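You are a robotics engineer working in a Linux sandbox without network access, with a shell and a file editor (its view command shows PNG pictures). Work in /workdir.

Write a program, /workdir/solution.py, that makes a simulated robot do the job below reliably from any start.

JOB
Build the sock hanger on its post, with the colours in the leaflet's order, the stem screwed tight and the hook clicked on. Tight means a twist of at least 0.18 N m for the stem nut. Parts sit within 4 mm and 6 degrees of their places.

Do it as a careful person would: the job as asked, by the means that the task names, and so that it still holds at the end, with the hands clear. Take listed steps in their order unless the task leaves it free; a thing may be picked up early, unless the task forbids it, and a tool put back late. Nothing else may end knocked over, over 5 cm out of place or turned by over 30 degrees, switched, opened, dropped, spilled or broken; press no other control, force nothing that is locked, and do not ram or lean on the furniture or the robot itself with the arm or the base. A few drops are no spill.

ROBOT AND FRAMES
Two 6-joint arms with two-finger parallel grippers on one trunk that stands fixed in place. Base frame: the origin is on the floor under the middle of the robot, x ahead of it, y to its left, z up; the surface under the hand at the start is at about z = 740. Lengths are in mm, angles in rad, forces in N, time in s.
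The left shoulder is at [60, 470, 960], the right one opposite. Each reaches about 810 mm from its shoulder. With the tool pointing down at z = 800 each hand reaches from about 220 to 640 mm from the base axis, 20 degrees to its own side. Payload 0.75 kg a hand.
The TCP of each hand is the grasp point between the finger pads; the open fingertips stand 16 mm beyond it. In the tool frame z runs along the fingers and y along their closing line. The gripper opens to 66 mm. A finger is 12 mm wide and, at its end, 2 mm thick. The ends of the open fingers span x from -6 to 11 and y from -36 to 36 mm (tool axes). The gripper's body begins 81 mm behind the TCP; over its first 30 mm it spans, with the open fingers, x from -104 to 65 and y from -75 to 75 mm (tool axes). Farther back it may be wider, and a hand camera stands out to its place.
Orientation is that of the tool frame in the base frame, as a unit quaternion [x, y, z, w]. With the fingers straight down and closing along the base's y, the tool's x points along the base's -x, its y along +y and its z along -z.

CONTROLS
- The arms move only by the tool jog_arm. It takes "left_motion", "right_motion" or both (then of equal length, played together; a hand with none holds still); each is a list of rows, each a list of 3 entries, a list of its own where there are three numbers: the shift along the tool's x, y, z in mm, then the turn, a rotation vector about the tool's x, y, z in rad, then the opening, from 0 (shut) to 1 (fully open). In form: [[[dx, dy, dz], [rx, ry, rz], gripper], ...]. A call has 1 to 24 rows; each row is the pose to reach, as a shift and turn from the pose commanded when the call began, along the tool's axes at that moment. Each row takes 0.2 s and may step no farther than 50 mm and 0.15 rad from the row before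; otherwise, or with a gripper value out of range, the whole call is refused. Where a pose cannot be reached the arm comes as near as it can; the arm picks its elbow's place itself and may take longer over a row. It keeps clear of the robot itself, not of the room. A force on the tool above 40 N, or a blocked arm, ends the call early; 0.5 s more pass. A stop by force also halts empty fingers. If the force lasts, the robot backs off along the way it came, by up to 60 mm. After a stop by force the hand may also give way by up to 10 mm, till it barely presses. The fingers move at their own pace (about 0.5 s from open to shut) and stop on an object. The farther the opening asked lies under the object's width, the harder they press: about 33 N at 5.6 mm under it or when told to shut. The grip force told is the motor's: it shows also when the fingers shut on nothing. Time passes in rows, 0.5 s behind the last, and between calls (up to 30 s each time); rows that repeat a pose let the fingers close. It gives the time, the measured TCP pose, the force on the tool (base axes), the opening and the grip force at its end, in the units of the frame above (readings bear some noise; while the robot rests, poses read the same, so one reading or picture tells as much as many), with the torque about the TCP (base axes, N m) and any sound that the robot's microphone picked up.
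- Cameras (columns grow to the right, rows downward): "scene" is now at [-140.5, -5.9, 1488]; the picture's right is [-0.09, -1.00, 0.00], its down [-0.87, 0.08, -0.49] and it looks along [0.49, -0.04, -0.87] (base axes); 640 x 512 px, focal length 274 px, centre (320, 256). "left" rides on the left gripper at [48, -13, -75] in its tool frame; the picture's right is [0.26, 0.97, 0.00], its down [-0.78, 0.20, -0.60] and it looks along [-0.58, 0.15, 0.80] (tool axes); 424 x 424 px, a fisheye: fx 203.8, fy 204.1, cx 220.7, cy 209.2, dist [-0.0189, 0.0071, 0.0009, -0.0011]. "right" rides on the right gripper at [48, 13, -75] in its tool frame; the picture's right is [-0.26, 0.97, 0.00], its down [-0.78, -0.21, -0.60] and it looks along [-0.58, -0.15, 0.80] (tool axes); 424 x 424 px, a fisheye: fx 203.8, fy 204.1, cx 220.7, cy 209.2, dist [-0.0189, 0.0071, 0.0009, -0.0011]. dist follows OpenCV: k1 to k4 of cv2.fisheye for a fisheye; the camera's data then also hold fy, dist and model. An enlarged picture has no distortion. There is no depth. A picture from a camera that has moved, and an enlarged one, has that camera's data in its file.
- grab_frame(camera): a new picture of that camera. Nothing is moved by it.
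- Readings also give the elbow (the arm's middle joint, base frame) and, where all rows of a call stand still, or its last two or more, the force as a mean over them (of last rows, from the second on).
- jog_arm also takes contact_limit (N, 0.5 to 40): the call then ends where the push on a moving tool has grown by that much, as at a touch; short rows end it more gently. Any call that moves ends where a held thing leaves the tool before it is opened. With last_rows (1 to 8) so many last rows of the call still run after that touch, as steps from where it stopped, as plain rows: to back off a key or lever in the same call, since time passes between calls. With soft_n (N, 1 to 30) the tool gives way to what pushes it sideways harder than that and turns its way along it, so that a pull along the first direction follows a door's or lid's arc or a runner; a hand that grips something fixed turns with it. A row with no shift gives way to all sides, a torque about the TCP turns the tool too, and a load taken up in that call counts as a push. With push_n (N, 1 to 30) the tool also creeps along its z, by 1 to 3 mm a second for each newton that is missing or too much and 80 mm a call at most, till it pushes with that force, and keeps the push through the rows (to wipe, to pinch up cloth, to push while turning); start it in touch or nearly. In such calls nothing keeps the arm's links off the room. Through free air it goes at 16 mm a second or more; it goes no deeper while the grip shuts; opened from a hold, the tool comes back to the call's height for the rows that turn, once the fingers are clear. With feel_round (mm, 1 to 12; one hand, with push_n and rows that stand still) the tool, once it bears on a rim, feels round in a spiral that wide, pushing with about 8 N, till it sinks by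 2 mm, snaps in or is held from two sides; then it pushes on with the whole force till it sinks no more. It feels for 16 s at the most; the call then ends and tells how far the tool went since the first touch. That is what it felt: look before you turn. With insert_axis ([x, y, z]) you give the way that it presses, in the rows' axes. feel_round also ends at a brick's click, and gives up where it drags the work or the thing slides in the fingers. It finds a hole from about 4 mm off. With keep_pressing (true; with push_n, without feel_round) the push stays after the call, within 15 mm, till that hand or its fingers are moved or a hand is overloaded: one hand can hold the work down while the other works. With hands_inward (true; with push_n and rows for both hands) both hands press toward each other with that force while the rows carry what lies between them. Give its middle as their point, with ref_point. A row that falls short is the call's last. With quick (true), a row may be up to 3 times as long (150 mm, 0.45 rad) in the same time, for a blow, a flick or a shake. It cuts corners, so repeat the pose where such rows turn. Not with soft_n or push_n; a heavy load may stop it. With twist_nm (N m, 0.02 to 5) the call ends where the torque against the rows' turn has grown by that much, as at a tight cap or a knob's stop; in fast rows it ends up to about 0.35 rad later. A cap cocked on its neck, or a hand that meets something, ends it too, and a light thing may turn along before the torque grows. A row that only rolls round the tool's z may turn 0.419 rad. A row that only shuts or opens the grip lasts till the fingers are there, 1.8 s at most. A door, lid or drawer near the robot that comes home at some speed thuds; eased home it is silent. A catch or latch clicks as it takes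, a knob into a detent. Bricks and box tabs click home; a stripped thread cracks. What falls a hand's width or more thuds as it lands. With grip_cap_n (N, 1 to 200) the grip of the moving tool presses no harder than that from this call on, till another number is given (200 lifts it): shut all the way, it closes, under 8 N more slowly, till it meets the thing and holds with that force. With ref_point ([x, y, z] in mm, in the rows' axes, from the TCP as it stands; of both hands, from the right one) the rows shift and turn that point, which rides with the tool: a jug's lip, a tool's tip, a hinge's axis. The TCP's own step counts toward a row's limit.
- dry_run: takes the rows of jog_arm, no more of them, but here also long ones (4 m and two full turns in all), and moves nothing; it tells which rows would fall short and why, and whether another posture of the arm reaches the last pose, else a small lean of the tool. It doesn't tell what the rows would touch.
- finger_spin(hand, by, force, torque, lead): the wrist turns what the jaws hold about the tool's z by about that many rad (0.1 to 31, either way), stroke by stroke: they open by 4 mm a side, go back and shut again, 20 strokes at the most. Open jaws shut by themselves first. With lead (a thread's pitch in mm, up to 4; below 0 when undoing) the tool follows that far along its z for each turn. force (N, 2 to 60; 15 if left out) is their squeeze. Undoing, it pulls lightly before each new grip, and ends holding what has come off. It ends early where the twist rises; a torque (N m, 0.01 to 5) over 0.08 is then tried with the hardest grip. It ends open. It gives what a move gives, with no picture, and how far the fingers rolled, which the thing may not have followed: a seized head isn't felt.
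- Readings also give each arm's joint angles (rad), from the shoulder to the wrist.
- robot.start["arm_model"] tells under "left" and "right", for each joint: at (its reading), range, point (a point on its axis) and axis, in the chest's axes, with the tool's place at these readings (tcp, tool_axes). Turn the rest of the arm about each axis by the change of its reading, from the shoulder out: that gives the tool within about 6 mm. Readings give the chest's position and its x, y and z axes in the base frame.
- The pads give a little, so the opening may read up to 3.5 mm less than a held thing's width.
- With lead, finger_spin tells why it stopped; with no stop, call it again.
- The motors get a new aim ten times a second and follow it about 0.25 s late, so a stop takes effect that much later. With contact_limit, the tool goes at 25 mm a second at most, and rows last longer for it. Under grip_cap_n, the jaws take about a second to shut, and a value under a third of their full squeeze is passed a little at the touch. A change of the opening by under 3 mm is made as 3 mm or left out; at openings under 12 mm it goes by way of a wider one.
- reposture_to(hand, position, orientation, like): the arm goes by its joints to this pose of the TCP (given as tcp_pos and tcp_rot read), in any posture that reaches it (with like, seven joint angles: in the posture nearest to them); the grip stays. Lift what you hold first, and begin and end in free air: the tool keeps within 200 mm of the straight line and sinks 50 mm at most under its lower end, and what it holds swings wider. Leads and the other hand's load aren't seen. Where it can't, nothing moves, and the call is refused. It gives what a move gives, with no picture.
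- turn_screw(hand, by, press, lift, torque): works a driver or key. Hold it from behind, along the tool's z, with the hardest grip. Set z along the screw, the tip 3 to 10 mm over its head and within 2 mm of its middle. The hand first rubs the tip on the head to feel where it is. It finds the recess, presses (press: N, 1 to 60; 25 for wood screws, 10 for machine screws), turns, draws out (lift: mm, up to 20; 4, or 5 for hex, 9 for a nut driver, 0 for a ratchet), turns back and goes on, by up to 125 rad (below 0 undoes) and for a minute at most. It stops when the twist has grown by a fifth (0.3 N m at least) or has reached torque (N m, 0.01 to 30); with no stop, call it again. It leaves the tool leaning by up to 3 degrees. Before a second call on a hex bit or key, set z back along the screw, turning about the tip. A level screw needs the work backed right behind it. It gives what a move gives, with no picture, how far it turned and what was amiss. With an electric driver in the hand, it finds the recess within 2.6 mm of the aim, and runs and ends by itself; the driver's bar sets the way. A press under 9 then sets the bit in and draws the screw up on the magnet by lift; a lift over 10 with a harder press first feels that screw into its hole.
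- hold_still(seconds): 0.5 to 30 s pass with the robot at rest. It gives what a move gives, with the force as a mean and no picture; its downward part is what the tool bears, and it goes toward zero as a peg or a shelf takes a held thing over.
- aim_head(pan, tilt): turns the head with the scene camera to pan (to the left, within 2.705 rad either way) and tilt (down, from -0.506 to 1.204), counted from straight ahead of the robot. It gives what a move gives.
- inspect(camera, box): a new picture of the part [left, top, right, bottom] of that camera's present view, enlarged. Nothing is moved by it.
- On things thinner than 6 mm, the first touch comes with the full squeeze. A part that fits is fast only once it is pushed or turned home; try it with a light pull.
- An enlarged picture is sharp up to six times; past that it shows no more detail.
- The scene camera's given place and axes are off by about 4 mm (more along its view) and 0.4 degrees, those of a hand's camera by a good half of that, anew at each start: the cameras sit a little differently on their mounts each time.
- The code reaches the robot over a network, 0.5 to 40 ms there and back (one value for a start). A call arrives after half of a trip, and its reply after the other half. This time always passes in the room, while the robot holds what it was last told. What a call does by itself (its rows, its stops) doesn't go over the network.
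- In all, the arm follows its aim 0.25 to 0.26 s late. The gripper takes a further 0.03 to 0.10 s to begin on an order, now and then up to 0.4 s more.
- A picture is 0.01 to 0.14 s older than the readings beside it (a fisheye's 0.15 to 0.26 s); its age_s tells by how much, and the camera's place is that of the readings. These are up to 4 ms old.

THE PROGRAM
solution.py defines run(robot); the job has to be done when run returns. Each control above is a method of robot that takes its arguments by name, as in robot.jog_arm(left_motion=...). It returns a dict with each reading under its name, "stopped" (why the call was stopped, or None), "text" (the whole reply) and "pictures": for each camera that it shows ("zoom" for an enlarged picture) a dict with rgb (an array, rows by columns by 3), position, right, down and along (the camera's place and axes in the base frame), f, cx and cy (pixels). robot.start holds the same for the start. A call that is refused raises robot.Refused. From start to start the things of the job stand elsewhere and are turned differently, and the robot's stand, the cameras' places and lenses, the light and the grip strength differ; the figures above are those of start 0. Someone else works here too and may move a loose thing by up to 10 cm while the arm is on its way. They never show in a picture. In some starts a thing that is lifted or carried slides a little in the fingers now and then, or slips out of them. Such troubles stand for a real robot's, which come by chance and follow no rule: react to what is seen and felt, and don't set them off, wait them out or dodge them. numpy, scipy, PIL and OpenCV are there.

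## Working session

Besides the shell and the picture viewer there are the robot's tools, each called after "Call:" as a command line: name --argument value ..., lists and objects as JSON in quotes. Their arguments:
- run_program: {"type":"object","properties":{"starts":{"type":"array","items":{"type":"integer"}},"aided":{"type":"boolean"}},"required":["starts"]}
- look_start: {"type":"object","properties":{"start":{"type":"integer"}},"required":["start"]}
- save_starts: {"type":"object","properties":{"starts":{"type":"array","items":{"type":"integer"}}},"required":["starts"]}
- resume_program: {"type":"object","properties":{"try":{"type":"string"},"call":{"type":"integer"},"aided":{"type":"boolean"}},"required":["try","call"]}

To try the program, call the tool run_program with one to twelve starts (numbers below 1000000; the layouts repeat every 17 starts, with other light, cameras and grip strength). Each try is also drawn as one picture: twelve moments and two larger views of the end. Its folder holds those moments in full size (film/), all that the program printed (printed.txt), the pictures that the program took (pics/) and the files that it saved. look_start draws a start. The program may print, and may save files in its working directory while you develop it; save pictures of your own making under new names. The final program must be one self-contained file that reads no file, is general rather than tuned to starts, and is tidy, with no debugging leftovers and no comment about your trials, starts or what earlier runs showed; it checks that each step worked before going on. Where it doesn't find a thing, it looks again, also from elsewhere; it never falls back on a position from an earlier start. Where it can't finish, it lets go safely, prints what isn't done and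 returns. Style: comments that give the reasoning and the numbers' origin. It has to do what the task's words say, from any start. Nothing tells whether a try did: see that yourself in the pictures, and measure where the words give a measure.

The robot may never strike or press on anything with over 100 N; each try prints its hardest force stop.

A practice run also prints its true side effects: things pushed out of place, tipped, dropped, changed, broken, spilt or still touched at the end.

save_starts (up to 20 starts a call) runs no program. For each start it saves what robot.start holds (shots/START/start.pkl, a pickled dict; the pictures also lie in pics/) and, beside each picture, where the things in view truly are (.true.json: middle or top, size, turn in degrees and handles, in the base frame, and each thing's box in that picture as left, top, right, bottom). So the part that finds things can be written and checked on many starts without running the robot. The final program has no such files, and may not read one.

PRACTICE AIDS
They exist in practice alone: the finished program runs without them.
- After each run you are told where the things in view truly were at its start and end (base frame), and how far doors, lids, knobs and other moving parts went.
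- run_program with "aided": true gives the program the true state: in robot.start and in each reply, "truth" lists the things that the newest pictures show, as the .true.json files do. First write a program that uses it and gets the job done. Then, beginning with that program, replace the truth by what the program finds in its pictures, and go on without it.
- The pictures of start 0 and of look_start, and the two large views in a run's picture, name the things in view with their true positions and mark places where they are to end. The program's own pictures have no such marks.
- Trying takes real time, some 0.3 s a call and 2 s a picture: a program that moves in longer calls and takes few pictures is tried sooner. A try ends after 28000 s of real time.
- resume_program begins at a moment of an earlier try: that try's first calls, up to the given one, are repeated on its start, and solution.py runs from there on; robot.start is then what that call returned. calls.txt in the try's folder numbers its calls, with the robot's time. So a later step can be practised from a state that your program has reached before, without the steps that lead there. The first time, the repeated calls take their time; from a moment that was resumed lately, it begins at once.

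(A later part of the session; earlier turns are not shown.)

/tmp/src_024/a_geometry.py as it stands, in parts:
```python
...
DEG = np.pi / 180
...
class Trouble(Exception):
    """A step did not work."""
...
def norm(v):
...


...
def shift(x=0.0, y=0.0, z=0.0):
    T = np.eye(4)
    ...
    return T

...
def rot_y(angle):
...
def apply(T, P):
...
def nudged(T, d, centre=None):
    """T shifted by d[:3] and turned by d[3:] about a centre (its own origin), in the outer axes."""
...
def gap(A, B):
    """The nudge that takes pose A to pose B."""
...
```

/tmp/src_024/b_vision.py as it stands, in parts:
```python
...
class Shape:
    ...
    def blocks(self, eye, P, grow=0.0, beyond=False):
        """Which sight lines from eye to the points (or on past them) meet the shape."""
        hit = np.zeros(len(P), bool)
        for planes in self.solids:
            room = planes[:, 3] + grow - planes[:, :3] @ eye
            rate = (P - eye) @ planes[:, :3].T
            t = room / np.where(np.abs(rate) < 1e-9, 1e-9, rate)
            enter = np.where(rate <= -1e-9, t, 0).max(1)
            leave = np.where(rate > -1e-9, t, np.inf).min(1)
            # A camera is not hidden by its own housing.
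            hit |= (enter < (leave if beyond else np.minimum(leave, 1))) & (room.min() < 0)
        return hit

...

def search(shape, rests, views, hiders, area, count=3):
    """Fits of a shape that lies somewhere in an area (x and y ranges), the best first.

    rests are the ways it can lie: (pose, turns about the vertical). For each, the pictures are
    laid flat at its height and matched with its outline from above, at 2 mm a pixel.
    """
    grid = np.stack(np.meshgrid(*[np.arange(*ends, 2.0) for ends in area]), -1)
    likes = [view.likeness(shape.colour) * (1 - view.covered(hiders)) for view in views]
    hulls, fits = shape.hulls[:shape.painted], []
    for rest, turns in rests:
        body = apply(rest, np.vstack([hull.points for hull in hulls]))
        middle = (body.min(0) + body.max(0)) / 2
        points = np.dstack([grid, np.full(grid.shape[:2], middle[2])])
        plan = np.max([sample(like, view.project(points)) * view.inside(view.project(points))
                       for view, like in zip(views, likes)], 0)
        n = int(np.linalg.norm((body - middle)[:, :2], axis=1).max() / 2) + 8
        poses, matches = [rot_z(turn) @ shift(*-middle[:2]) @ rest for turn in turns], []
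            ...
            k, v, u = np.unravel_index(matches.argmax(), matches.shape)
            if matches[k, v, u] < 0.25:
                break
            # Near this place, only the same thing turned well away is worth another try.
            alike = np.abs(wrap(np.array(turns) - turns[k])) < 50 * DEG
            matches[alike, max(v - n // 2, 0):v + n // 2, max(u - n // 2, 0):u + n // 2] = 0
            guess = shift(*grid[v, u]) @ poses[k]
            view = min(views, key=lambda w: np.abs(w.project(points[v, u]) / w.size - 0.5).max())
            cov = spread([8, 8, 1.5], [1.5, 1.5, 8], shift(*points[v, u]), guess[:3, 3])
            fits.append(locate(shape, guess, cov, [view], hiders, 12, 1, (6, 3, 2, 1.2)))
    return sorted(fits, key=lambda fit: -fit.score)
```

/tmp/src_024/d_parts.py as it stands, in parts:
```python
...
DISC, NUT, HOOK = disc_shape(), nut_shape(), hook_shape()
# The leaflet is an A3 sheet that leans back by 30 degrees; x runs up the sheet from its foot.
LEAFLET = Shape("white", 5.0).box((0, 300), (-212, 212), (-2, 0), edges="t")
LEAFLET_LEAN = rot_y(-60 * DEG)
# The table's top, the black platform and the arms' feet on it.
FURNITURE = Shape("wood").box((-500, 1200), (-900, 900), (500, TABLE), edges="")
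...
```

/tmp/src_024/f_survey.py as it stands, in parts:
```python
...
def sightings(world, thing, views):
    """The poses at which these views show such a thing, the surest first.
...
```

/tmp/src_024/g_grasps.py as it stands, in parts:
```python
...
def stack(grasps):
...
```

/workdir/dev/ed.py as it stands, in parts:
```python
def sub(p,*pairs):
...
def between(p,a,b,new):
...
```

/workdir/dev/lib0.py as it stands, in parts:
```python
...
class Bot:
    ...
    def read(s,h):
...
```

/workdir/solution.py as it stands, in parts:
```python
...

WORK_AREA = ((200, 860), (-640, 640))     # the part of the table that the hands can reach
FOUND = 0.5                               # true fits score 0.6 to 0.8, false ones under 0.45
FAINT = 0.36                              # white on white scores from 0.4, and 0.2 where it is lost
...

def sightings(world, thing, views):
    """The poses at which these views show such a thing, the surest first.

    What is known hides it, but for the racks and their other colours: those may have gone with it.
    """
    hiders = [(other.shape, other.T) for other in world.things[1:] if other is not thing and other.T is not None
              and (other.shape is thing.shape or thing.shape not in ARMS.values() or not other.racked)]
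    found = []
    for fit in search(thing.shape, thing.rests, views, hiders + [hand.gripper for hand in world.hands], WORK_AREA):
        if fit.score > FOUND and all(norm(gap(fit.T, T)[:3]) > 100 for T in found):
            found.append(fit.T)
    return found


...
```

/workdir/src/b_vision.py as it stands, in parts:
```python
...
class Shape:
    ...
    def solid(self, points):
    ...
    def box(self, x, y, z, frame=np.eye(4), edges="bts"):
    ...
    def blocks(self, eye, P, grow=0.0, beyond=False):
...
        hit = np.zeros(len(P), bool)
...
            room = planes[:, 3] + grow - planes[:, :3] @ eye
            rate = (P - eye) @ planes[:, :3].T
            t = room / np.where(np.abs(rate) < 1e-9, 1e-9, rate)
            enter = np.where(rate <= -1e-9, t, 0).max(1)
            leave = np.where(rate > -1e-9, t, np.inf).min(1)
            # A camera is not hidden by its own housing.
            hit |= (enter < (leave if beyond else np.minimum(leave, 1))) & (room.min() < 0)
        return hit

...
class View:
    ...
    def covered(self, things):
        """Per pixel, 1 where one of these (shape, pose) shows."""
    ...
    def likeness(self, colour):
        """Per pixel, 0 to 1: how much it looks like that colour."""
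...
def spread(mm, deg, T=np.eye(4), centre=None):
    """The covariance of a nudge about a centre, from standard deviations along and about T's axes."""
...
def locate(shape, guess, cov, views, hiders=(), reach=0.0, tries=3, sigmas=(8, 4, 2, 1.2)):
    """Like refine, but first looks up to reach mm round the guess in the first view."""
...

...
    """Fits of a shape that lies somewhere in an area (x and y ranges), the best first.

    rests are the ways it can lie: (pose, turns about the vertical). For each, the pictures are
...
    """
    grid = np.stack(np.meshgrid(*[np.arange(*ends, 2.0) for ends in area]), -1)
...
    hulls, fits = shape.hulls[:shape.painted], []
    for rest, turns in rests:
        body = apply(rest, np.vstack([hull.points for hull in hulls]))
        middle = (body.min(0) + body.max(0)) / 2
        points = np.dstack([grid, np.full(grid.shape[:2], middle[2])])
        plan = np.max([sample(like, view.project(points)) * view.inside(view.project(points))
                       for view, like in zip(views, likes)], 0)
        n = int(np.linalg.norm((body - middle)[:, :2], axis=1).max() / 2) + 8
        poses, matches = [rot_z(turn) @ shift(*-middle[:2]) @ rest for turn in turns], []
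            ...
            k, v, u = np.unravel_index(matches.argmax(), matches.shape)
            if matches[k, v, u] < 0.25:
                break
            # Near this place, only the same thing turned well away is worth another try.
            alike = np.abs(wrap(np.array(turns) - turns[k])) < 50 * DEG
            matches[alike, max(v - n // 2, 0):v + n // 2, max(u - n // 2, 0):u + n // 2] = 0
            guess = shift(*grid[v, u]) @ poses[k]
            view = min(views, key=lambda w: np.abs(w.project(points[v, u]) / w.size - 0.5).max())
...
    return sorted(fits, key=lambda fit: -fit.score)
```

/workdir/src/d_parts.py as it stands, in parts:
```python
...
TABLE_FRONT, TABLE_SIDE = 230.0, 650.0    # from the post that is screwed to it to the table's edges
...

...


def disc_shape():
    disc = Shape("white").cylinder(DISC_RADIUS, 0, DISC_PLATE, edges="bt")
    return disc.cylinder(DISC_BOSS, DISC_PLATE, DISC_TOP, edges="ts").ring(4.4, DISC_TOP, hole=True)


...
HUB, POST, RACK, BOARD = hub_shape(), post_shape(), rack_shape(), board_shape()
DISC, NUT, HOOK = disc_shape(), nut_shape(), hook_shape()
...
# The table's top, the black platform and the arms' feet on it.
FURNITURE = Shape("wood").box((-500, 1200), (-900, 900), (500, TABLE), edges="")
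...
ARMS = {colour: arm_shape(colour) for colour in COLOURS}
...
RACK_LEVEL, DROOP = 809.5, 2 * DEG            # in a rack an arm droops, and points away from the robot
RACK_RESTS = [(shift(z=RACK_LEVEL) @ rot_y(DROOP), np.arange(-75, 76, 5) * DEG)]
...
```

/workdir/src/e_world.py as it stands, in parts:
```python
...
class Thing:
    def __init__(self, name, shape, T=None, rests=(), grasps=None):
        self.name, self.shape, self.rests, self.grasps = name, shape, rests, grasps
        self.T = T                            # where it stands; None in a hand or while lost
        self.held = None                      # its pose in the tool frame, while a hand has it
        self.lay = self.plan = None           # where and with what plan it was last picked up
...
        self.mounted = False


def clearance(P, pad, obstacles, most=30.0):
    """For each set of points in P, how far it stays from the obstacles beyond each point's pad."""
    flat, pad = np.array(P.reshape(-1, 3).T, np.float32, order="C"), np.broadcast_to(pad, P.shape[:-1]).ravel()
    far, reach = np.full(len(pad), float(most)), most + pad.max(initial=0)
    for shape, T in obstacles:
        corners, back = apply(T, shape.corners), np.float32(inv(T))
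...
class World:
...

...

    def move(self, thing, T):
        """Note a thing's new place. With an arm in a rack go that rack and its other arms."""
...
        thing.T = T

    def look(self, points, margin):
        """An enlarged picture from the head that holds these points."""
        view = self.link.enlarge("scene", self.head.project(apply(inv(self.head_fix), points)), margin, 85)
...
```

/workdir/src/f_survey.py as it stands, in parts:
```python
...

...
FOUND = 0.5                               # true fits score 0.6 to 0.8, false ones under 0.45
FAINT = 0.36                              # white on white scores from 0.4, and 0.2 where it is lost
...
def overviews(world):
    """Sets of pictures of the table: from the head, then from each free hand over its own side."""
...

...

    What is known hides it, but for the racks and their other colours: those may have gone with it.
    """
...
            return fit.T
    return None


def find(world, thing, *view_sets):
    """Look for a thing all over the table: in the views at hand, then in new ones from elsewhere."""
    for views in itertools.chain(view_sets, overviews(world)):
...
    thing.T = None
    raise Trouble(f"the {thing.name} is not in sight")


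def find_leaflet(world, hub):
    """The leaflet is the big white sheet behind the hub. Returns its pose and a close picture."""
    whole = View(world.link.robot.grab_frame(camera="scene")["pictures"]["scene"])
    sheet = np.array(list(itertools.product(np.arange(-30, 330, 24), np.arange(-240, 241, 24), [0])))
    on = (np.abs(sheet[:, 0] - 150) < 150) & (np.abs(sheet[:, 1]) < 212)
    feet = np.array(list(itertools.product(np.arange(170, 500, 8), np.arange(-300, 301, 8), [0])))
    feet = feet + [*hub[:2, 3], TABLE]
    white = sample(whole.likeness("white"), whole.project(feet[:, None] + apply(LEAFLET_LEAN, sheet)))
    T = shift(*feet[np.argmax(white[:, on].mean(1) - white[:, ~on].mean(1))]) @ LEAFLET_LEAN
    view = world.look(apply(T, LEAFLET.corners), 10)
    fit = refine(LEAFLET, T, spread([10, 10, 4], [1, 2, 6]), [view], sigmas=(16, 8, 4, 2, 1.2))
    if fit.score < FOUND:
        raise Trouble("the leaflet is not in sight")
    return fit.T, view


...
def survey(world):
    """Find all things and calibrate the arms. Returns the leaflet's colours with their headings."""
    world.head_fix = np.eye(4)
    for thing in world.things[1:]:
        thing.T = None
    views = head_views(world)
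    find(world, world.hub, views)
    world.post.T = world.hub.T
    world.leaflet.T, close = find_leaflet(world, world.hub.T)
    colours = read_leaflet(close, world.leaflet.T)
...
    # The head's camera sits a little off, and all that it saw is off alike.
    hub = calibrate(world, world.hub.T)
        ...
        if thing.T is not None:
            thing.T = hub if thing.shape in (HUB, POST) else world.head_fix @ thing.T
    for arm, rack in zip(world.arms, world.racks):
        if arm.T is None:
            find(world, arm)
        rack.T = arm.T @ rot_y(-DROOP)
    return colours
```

View /workdir/pics/m.png

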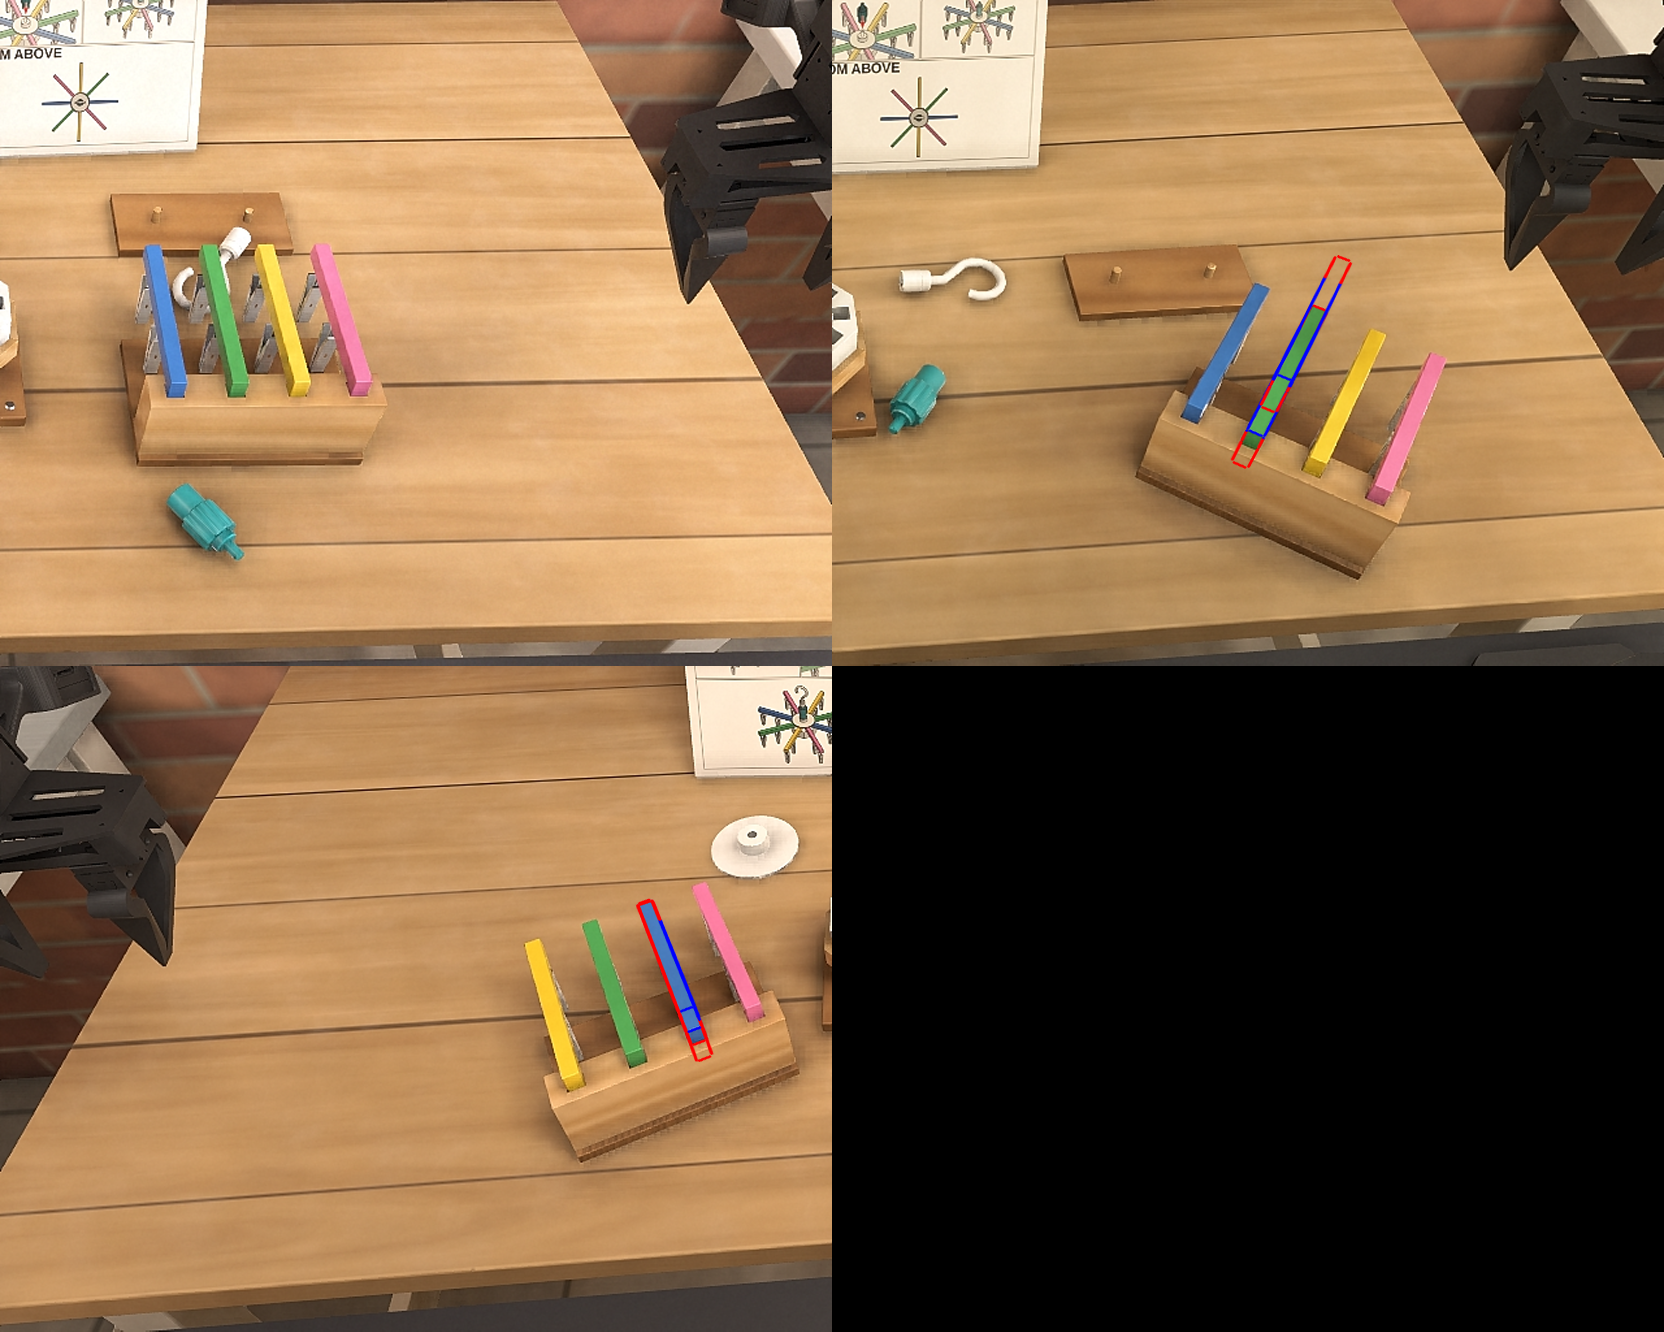

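```bash
cd /workdir; cat > /tmp/p.py <<'E'
exec(open('/workdir/dev/ed.py').read())
sub('src/b_vision.py',
('''        """Which sight lines from eye to the points (or on past them) meet the shape."""
        hit = np.zeros(len(P), bool)
        for planes in self.solids:
''','''        """Which sight lines from eye to the points meet the shape; or, going on beyond them, its colour."""
        hit = np.zeros(len(P), bool)
        for planes in self.solids[:self.painted if beyond else None]:
'''),
('''def search(shape, rests, views, hiders, area, count=3):
    """Fits of a shape that lies somewhere in an area (x and y ranges), the best first.

    rests are the ways it can lie: (pose, turns about the vertical). For each, the pictures are
    laid flat at its height and matched with its outline from above, at 2 mm a pixel.
    """
    grid = np.stack(np.meshgrid(*[np.arange(*ends, 2.0) for ends in area]), -1)
    likes = [view.likeness(shape.colour) * (1 - view.covered(hiders)) for view in views]
''','''def search(shape, rests, views, hiders, area, holder=None, count=4):
    """Fits of a shape that lies somewhere in an area (x and y ranges), the best first.

    rests are the ways it can lie: (pose, turns about the vertical). For each, the pictures are
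    laid flat at its height and matched with its outline from above, at 2 mm a pixel. holder is a
    shape that it stands in.
    """
    grid = np.stack(np.meshgrid(*[np.arange(*ends, 2.0) for ends in area]), -1)
    # What is hidden counts a little for the shape, which may well go on behind it.
    likes = [np.where(view.covered(hiders), np.float32(0.2), view.likeness(shape.colour)) for view in views]
'''),
('''            cov = spread([8, 8, 1.5], [1.5, 1.5, 8], shift(*points[v, u]), guess[:3, 3])
            fits.append(locate(shape, guess, cov, [view], hiders, 12, 1, (6, 3, 2, 1.2)))
''','''            # One picture hardly tells height and tilt, so these are kept as they are in that rest.
            cov = spread([8, 8, 0.5], [0.5, 0.5, 8], shift(*points[v, u]), guess[:3, 3])
            around = hiders + ([(holder, guess)] if holder else [])
            fits.append(locate(shape, guess, cov, [view], around, 12, 1, (6, 3, 2, 1.2)))
'''))
sub('src/d_parts.py',
('''def disc_shape():''','''def leaflet_shape():
    """An A3 sheet that leans back by 30 degrees, and the room under it; x runs up the sheet from its foot."""
    sheet = Shape("white", 5.0).box((0, 300), (-212, 212), (-2, 0), edges="t")
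    sheet.painted = 1
    return sheet.solid([(x, y, z) for x, z in ((7, -12), (280, -12), (75, -130)) for y in (-200, 200)])


def disc_shape():'''),
('''# The leaflet is an A3 sheet that leans back by 30 degrees; x runs up the sheet from its foot.
LEAFLET = Shape("white", 5.0).box((0, 300), (-212, 212), (-2, 0), edges="t")
LEAFLET_LEAN = rot_y(-60 * DEG)
''','''LEAFLET, LEAFLET_LEAN = leaflet_shape(), rot_y(-60 * DEG)
'''))
sub('src/e_world.py',
('''        self.mounted = False

    @property
    def racked(self):
        """Whether it is a piece of a rack, or a peg arm that stands in one."""
        return ((self.shape is RACK or self.shape in ARMS.values()) and self.T is not None
                and abs(self.T[2, 3] - RACK_LEVEL) < 7 and not self.mounted)
''','''        self.racked = shape is RACK or rests is RACK_RESTS    # a piece of a rack, or an arm still in one
        self.mounted = False
'''),
('''    def move(self, thing, T):
        """Note a thing's new place. With an arm in a rack go that rack and its other arms."""
        old, racked, thing.T = thing.T, thing.racked, T
        if racked and thing.racked:
            d = gap(old, T) * [1, 1, 0, 0, 0, 1]
            for other in self.things:
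                if other is not thing and other.racked and norm(gap(old, other.T)[:3]) < 150:
                    other.T = nudged(other.T, d, old[:3, 3])
''','''    def rack_at(self, T):
        """The pieces of the rack that has a slot at T, and the arms in it. Its slots span 132 mm."""
        return [thing for thing in self.things
                if thing.racked and thing.T is not None and norm(gap(T, thing.T)[:3]) < 150]

    def move(self, thing, T):
        """Note a thing's new place. With an arm in a rack go that rack and its other arms."""
        old = thing.T
        for other in self.rack_at(old) if thing.racked and old is not None else []:
            other.T = nudged(other.T, gap(old, T) * [1, 1, 1, 0, 0, 1], old[:3, 3])
        thing.T = T
'''))
sub('src/f_survey.py',
('''WORK_AREA = ((200, 860), (-640, 640))     # the part of the table that the hands can reach
''','''WORK_AREA = ((200, 860), (-640, 640))     # as far as the hands can reach
'''))
between('src/f_survey.py','def sightings(','def find_leaflet(','''def sighting(world, thing, views):
    """The pose at which these views show a thing; None if they do not.

    What is known hides it, but for the racks and their other colours: those may have gone with it.
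    """
    known = [other for other in world.things[1:] if other is not thing and other.T is not None]
    hiders = [(other.shape, other.T) for other in known
              if other.shape is thing.shape or not (other.racked and thing.racked)]
    # It can be neither where its twin is nor under the leaflet, though much there looks like it.
    taken = [(other.shape, other.T) for other in known if other.shape in (thing.shape, LEAFLET)]
    area = np.array(WORK_AREA)
    if world.post.T is not None:
        area[1] = np.clip(area[1], *world.post.T[1, 3] + np.array([-1, 1]) * (TABLE_SIDE - 15))
    for fit in search(thing.shape, thing.rests, views, hiders + [hand.gripper for hand in world.hands], area,
                      RACK if thing.racked else None):
        if fit.score > FOUND and clearance(apply(fit.T, thing.shape.skin)[None], 0, taken)[0] > -3:
            return fit.T
    return None


def find(world, thing, *view_sets):
    """Look for a thing all over the table: in the views at hand, then in new ones from elsewhere."""
    for views in itertools.chain(view_sets, overviews(world)):
        T = sighting(world, thing, views)
        if T is not None:
            return world.move(thing, T)
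    thing.T = None
    raise Trouble(f"the {thing.name} is not in sight")


''')
sub('src/f_survey.py',
('''    for arm, rack in zip(world.arms, world.racks):
        find(world, arm, views)
        rack.T = arm.T @ rot_y(-DROOP) if arm.racked else None
    for thing in (world.disc, world.nut, world.hook):
        find(world, thing, views)
    world.board.T = next(iter(sightings(world, world.board, views)), None)
''','''    for thing in (*world.arms, world.disc, world.nut, world.hook, world.board):
        thing.T = sighting(world, thing, views)
'''),
('''            thing.T = hub if thing.shape in (HUB, POST) else world.head_fix @ thing.T
''','''            thing.T = hub if thing.shape in (HUB, POST) else world.head_fix @ thing.T
    for arm, rack in zip(world.arms, world.racks):
        if arm.T is None:
            find(world, arm)
        rack.T = arm.T @ rot_y(-DROOP)
'''))
E
python3 /tmp/p.py; export OMP_NUM_THREADS=1 OPENBLAS_NUM_THREADS=1; (python3 dev/s1.py '[0::2]' > /tmp/a.txt 2>&1 &  python3 dev/s1.py '[1::2]' > /tmp/b.txt 2>&1; wait); cat /tmp/a.txt /tmp/b.txt | sort | grep -v "^$" | awk '/!!|NO|TROUBLE|Error|line|217|218|220/'
```

```text
012_start7 7 [2. 1. 0.]  bl 3/1 gr 4/0 ye 3/1 pi 4/1 bl 4/1 gr 4/1 ye 5/1 pi 4/1 di 1/1 st 2/0 ho 11/8!! bo ?
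013_start11 11 [5. 4. 0.]  bl 4/1 gr 5/1 ye 5/1 pi 3/1 bl 4/1 gr 5/1 ye 5/1 pi 6/1 di 4/0 NO stem nut ho 8/2 bo 2/0
013_start14 14 [-1.  3. -0.]  bl 3/0 gr 3/0 ye 3/0 pi 2/0 bl 2/1 gr 2/0 ye 3/0 pi 3/0 di 0/0 st 3/1 ho 10/2!! bo ?
013_start15 15 [-4.  3.  0.]  bl 2/1 gr 3/1 ye 3/0 pi 2/0 bl 2/0 gr 3/0 ye 2/1 pi 3/0 di 2/0 st 2/90!! ho 4/1 bo 3/0
024_start215 11 [-0. -9. -0.]  bl 2/1 gr 3/1 ye 0/0 pi 2/1 bl 1/0 gr 1/0 ye 3/1 pi 0/0 di 5/0 NO stem nut ho 11/2!! bo 2/0
024_start217 13 [-12.  -2.  -0.]  bl 2/0 gr 2/1 ye 2/1 pi 1/0 bl 2/0 gr 2/0 ye 4/0 pi 3/0 di 6/0 st 2/0 ho 5/1 bo ?
024_start218 14 [-2. -0. -0.]  bl 1/0 gr 1/0 ye 2/0 pi 1/0 bl 1/0 gr 2/0 ye 2/0 pi 3/0 di 2/0 st 2/0 ho 7/2 bo ?
024_start219 15 [ 4. -7. -0.]  bl 3/0 gr 3/0 ye 4/0 pi 2/0 bl 1/0 gr 1/0 ye 1/0 pi 2/0 di 5/0 st 1/90!! ho 1/1 bo 0/0
024_start220 16 [ 1.  3. -0.]  bl 3/0 gr 4/0 ye 4/0 pi 4/0 bl 3/1 gr 3/1 ye 3/1 pi 1/1 di 2/0 st 1/0 ho 3/1 bo ?
```

```bash
cd /workdir && ls -la src dev | head -80 && wc src/*.py
```

```text
dev:
total 356
drwxr-xr-x 2 agent agent  4096 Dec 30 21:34 .
drwxr-xr-x 8 agent agent  4096 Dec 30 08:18 ..
-rw-r--r-- 1 agent agent   496 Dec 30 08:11 a1.py
-rw-r--r-- 1 agent agent  1218 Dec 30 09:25 a10.py
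-rw-r--r-- 1 agent agent  1552 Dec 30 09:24 a11.py
-rw-r--r-- 1 agent agent   947 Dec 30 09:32 a12.py
-rw-r--r-- 1 agent agent   706 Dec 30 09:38 a13.py
-rw-r--r-- 1 agent agent  1699 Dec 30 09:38 a14.py
-rw-r--r-- 1 agent agent   948 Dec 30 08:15 a2.py
-rw-r--r-- 1 agent agent  1574 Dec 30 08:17 a3.py
-rw-r--r-- 1 agent agent   853 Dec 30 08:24 a4.py
-rw-r--r-- 1 agent agent   960 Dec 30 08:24 a5.py
-rw-r--r-- 1 agent agent   292 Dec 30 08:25 a6.py
-rw-r--r-- 1 agent agent  1329 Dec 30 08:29 a7.py
-rw-r--r-- 1 agent agent   546 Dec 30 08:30 a8.py
-rw-r--r-- 1 agent agent   526 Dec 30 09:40 a9.py
-rw-r--r-- 1 agent agent  4308 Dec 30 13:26 base.py
-rw-r--r-- 1 agent agent   492 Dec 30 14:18 build.py
-rw-r--r-- 1 agent agent  2009 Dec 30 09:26 calib.py
-rw-r--r-- 1 agent agent  2371 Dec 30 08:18 e1.py
-rw-r--r-- 1 agent agent  3477 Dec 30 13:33 e10.py
-rw-r--r-- 1 agent agent  1747 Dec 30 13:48 e11.py
-rw-r--r-- 1 agent agent  2660 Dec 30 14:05 e12.py
-rw-r--r-- 1 agent agent  1688 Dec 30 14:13 e13.py
-rw-r--r-- 1 agent agent  1047 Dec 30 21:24 e14.py
-rw-r--r-- 1 agent agent   954 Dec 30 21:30 e15.py
-rw-r--r-- 1 agent agent  2168 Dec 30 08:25 e2.py
-rw-r--r-- 1 agent agent  1018 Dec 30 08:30 e3.py
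-rw-r--r-- 1 agent agent  1257 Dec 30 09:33 e4.py
-rw-r--r-- 1 agent agent  3350 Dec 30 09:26 e5.py
-rw-r--r-- 1 agent agent   323 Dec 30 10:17 e6.py
-rw-r--r-- 1 agent agent  2190 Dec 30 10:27 e7.py
-rw-r--r-- 1 agent agent   708 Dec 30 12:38 e8.py
-rw-r--r-- 1 agent agent  1853 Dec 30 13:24 e9.py
-rw-r--r-- 1 agent agent   331 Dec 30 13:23 ed.py
-rw-r--r-- 1 agent agent  1763 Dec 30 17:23 fake.py
-rw-r--r-- 1 agent agent  1406 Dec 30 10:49 fing.py
-rw-r--r-- 1 agent agent  2279 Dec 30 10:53 fing2.py
-rw-r--r-- 1 agent agent   351 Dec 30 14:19 k1.py
-rw-r--r-- 1 agent agent  2001 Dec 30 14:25 kin.py
-rw-r--r-- 1 agent agent  3562 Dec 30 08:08 lib0.py
-rw-r--r-- 1 agent agent   601 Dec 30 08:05 mont.py
-rw-r--r-- 1 agent agent   749 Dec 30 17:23 off.py
-rw-r--r-- 1 agent agent   868 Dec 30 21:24 resume.py
-rw-r--r-- 1 agent agent  2009 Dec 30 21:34 s1.py
-rw-r--r-- 1 agent agent   326 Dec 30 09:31 see.py
-rw-r--r-- 1 agent agent   476 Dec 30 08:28 show.py
-rw-r--r-- 1 agent agent  1510 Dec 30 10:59 showm.py
-rw-r--r-- 1 agent agent   589 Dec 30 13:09 shows.py
-rw-r--r-- 1 agent agent  2772 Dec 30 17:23 spy.py
-rw-r--r-- 1 agent agent  1138 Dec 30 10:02 t1.py
-rw-r--r-- 1 agent agent   596 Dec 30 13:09 t10.py
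-rw-r--r-- 1 agent agent  1026 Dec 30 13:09 t11.py
-rw-r--r-- 1 agent agent   328 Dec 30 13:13 t12.py
-rw-r--r-- 1 agent agent   699 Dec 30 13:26 t13.py
-rw-r--r-- 1 agent agent   352 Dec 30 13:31 t14.py
-rw-r--r-- 1 agent agent  1681 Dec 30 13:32 t15.py
-rw-r--r-- 1 agent agent   664 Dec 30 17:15 t16.py
-rw-r--r-- 1 agent agent  1581 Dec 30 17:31 t17.py
-rw-r--r-- 1 agent agent   917 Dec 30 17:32 t18.py
-rw-r--r-- 1 agent agent   814 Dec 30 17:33 t19.py
-rw-r--r-- 1 agent agent  1133 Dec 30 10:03 t2.py
-rw-r--r-- 1 agent agent   406 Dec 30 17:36 t20.py
-rw-r--r-- 1 agent agent   862 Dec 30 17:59 t21.py
-rw-r--r-- 1 agent agent   759 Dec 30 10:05 t3.py
-rw-r--r-- 1 agent agent  1283 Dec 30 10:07 t4.py
-rw-r--r-- 1 agent agent  1210 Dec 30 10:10 t5.py
-rw-r--r-- 1 agent agent  1143 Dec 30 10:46 t6.py
-rw-r--r-- 1 agent agent  1588 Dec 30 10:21 t7.py
-rw-r--r-- 1 agent agent   199 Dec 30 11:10 t8.py
-rw-r--r-- 1 agent agent   741 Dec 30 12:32 t9.py
-rw-r--r-- 1 agent agent 69072 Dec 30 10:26 worlds.pkl

src:
total 144
drwxr-xr-x 2 agent agent  4096 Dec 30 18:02 .
drwxr-xr-x 8 agent agent  4096 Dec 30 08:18 ..
-rw-r--r-- 1 agent agent  2309 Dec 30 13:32 a_geometry.py
   106    320   2309 src/a_geometry.py
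   457   3273  25330 src/b_vision.py
   301   1814  14611 src/c_arm.py
   141    968   7019 src/d_parts.py
   176   1029   8985 src/e_world.py
   185   1162   9189 src/f_survey.py
   227   1824  12654 src/g_grasps.py
   373   2576  20266 src/h_handling.py
   234   1284  10430 src/i_mounting.py
   109    484   4208 src/j_job.py
  2309  14734 115001 total
```

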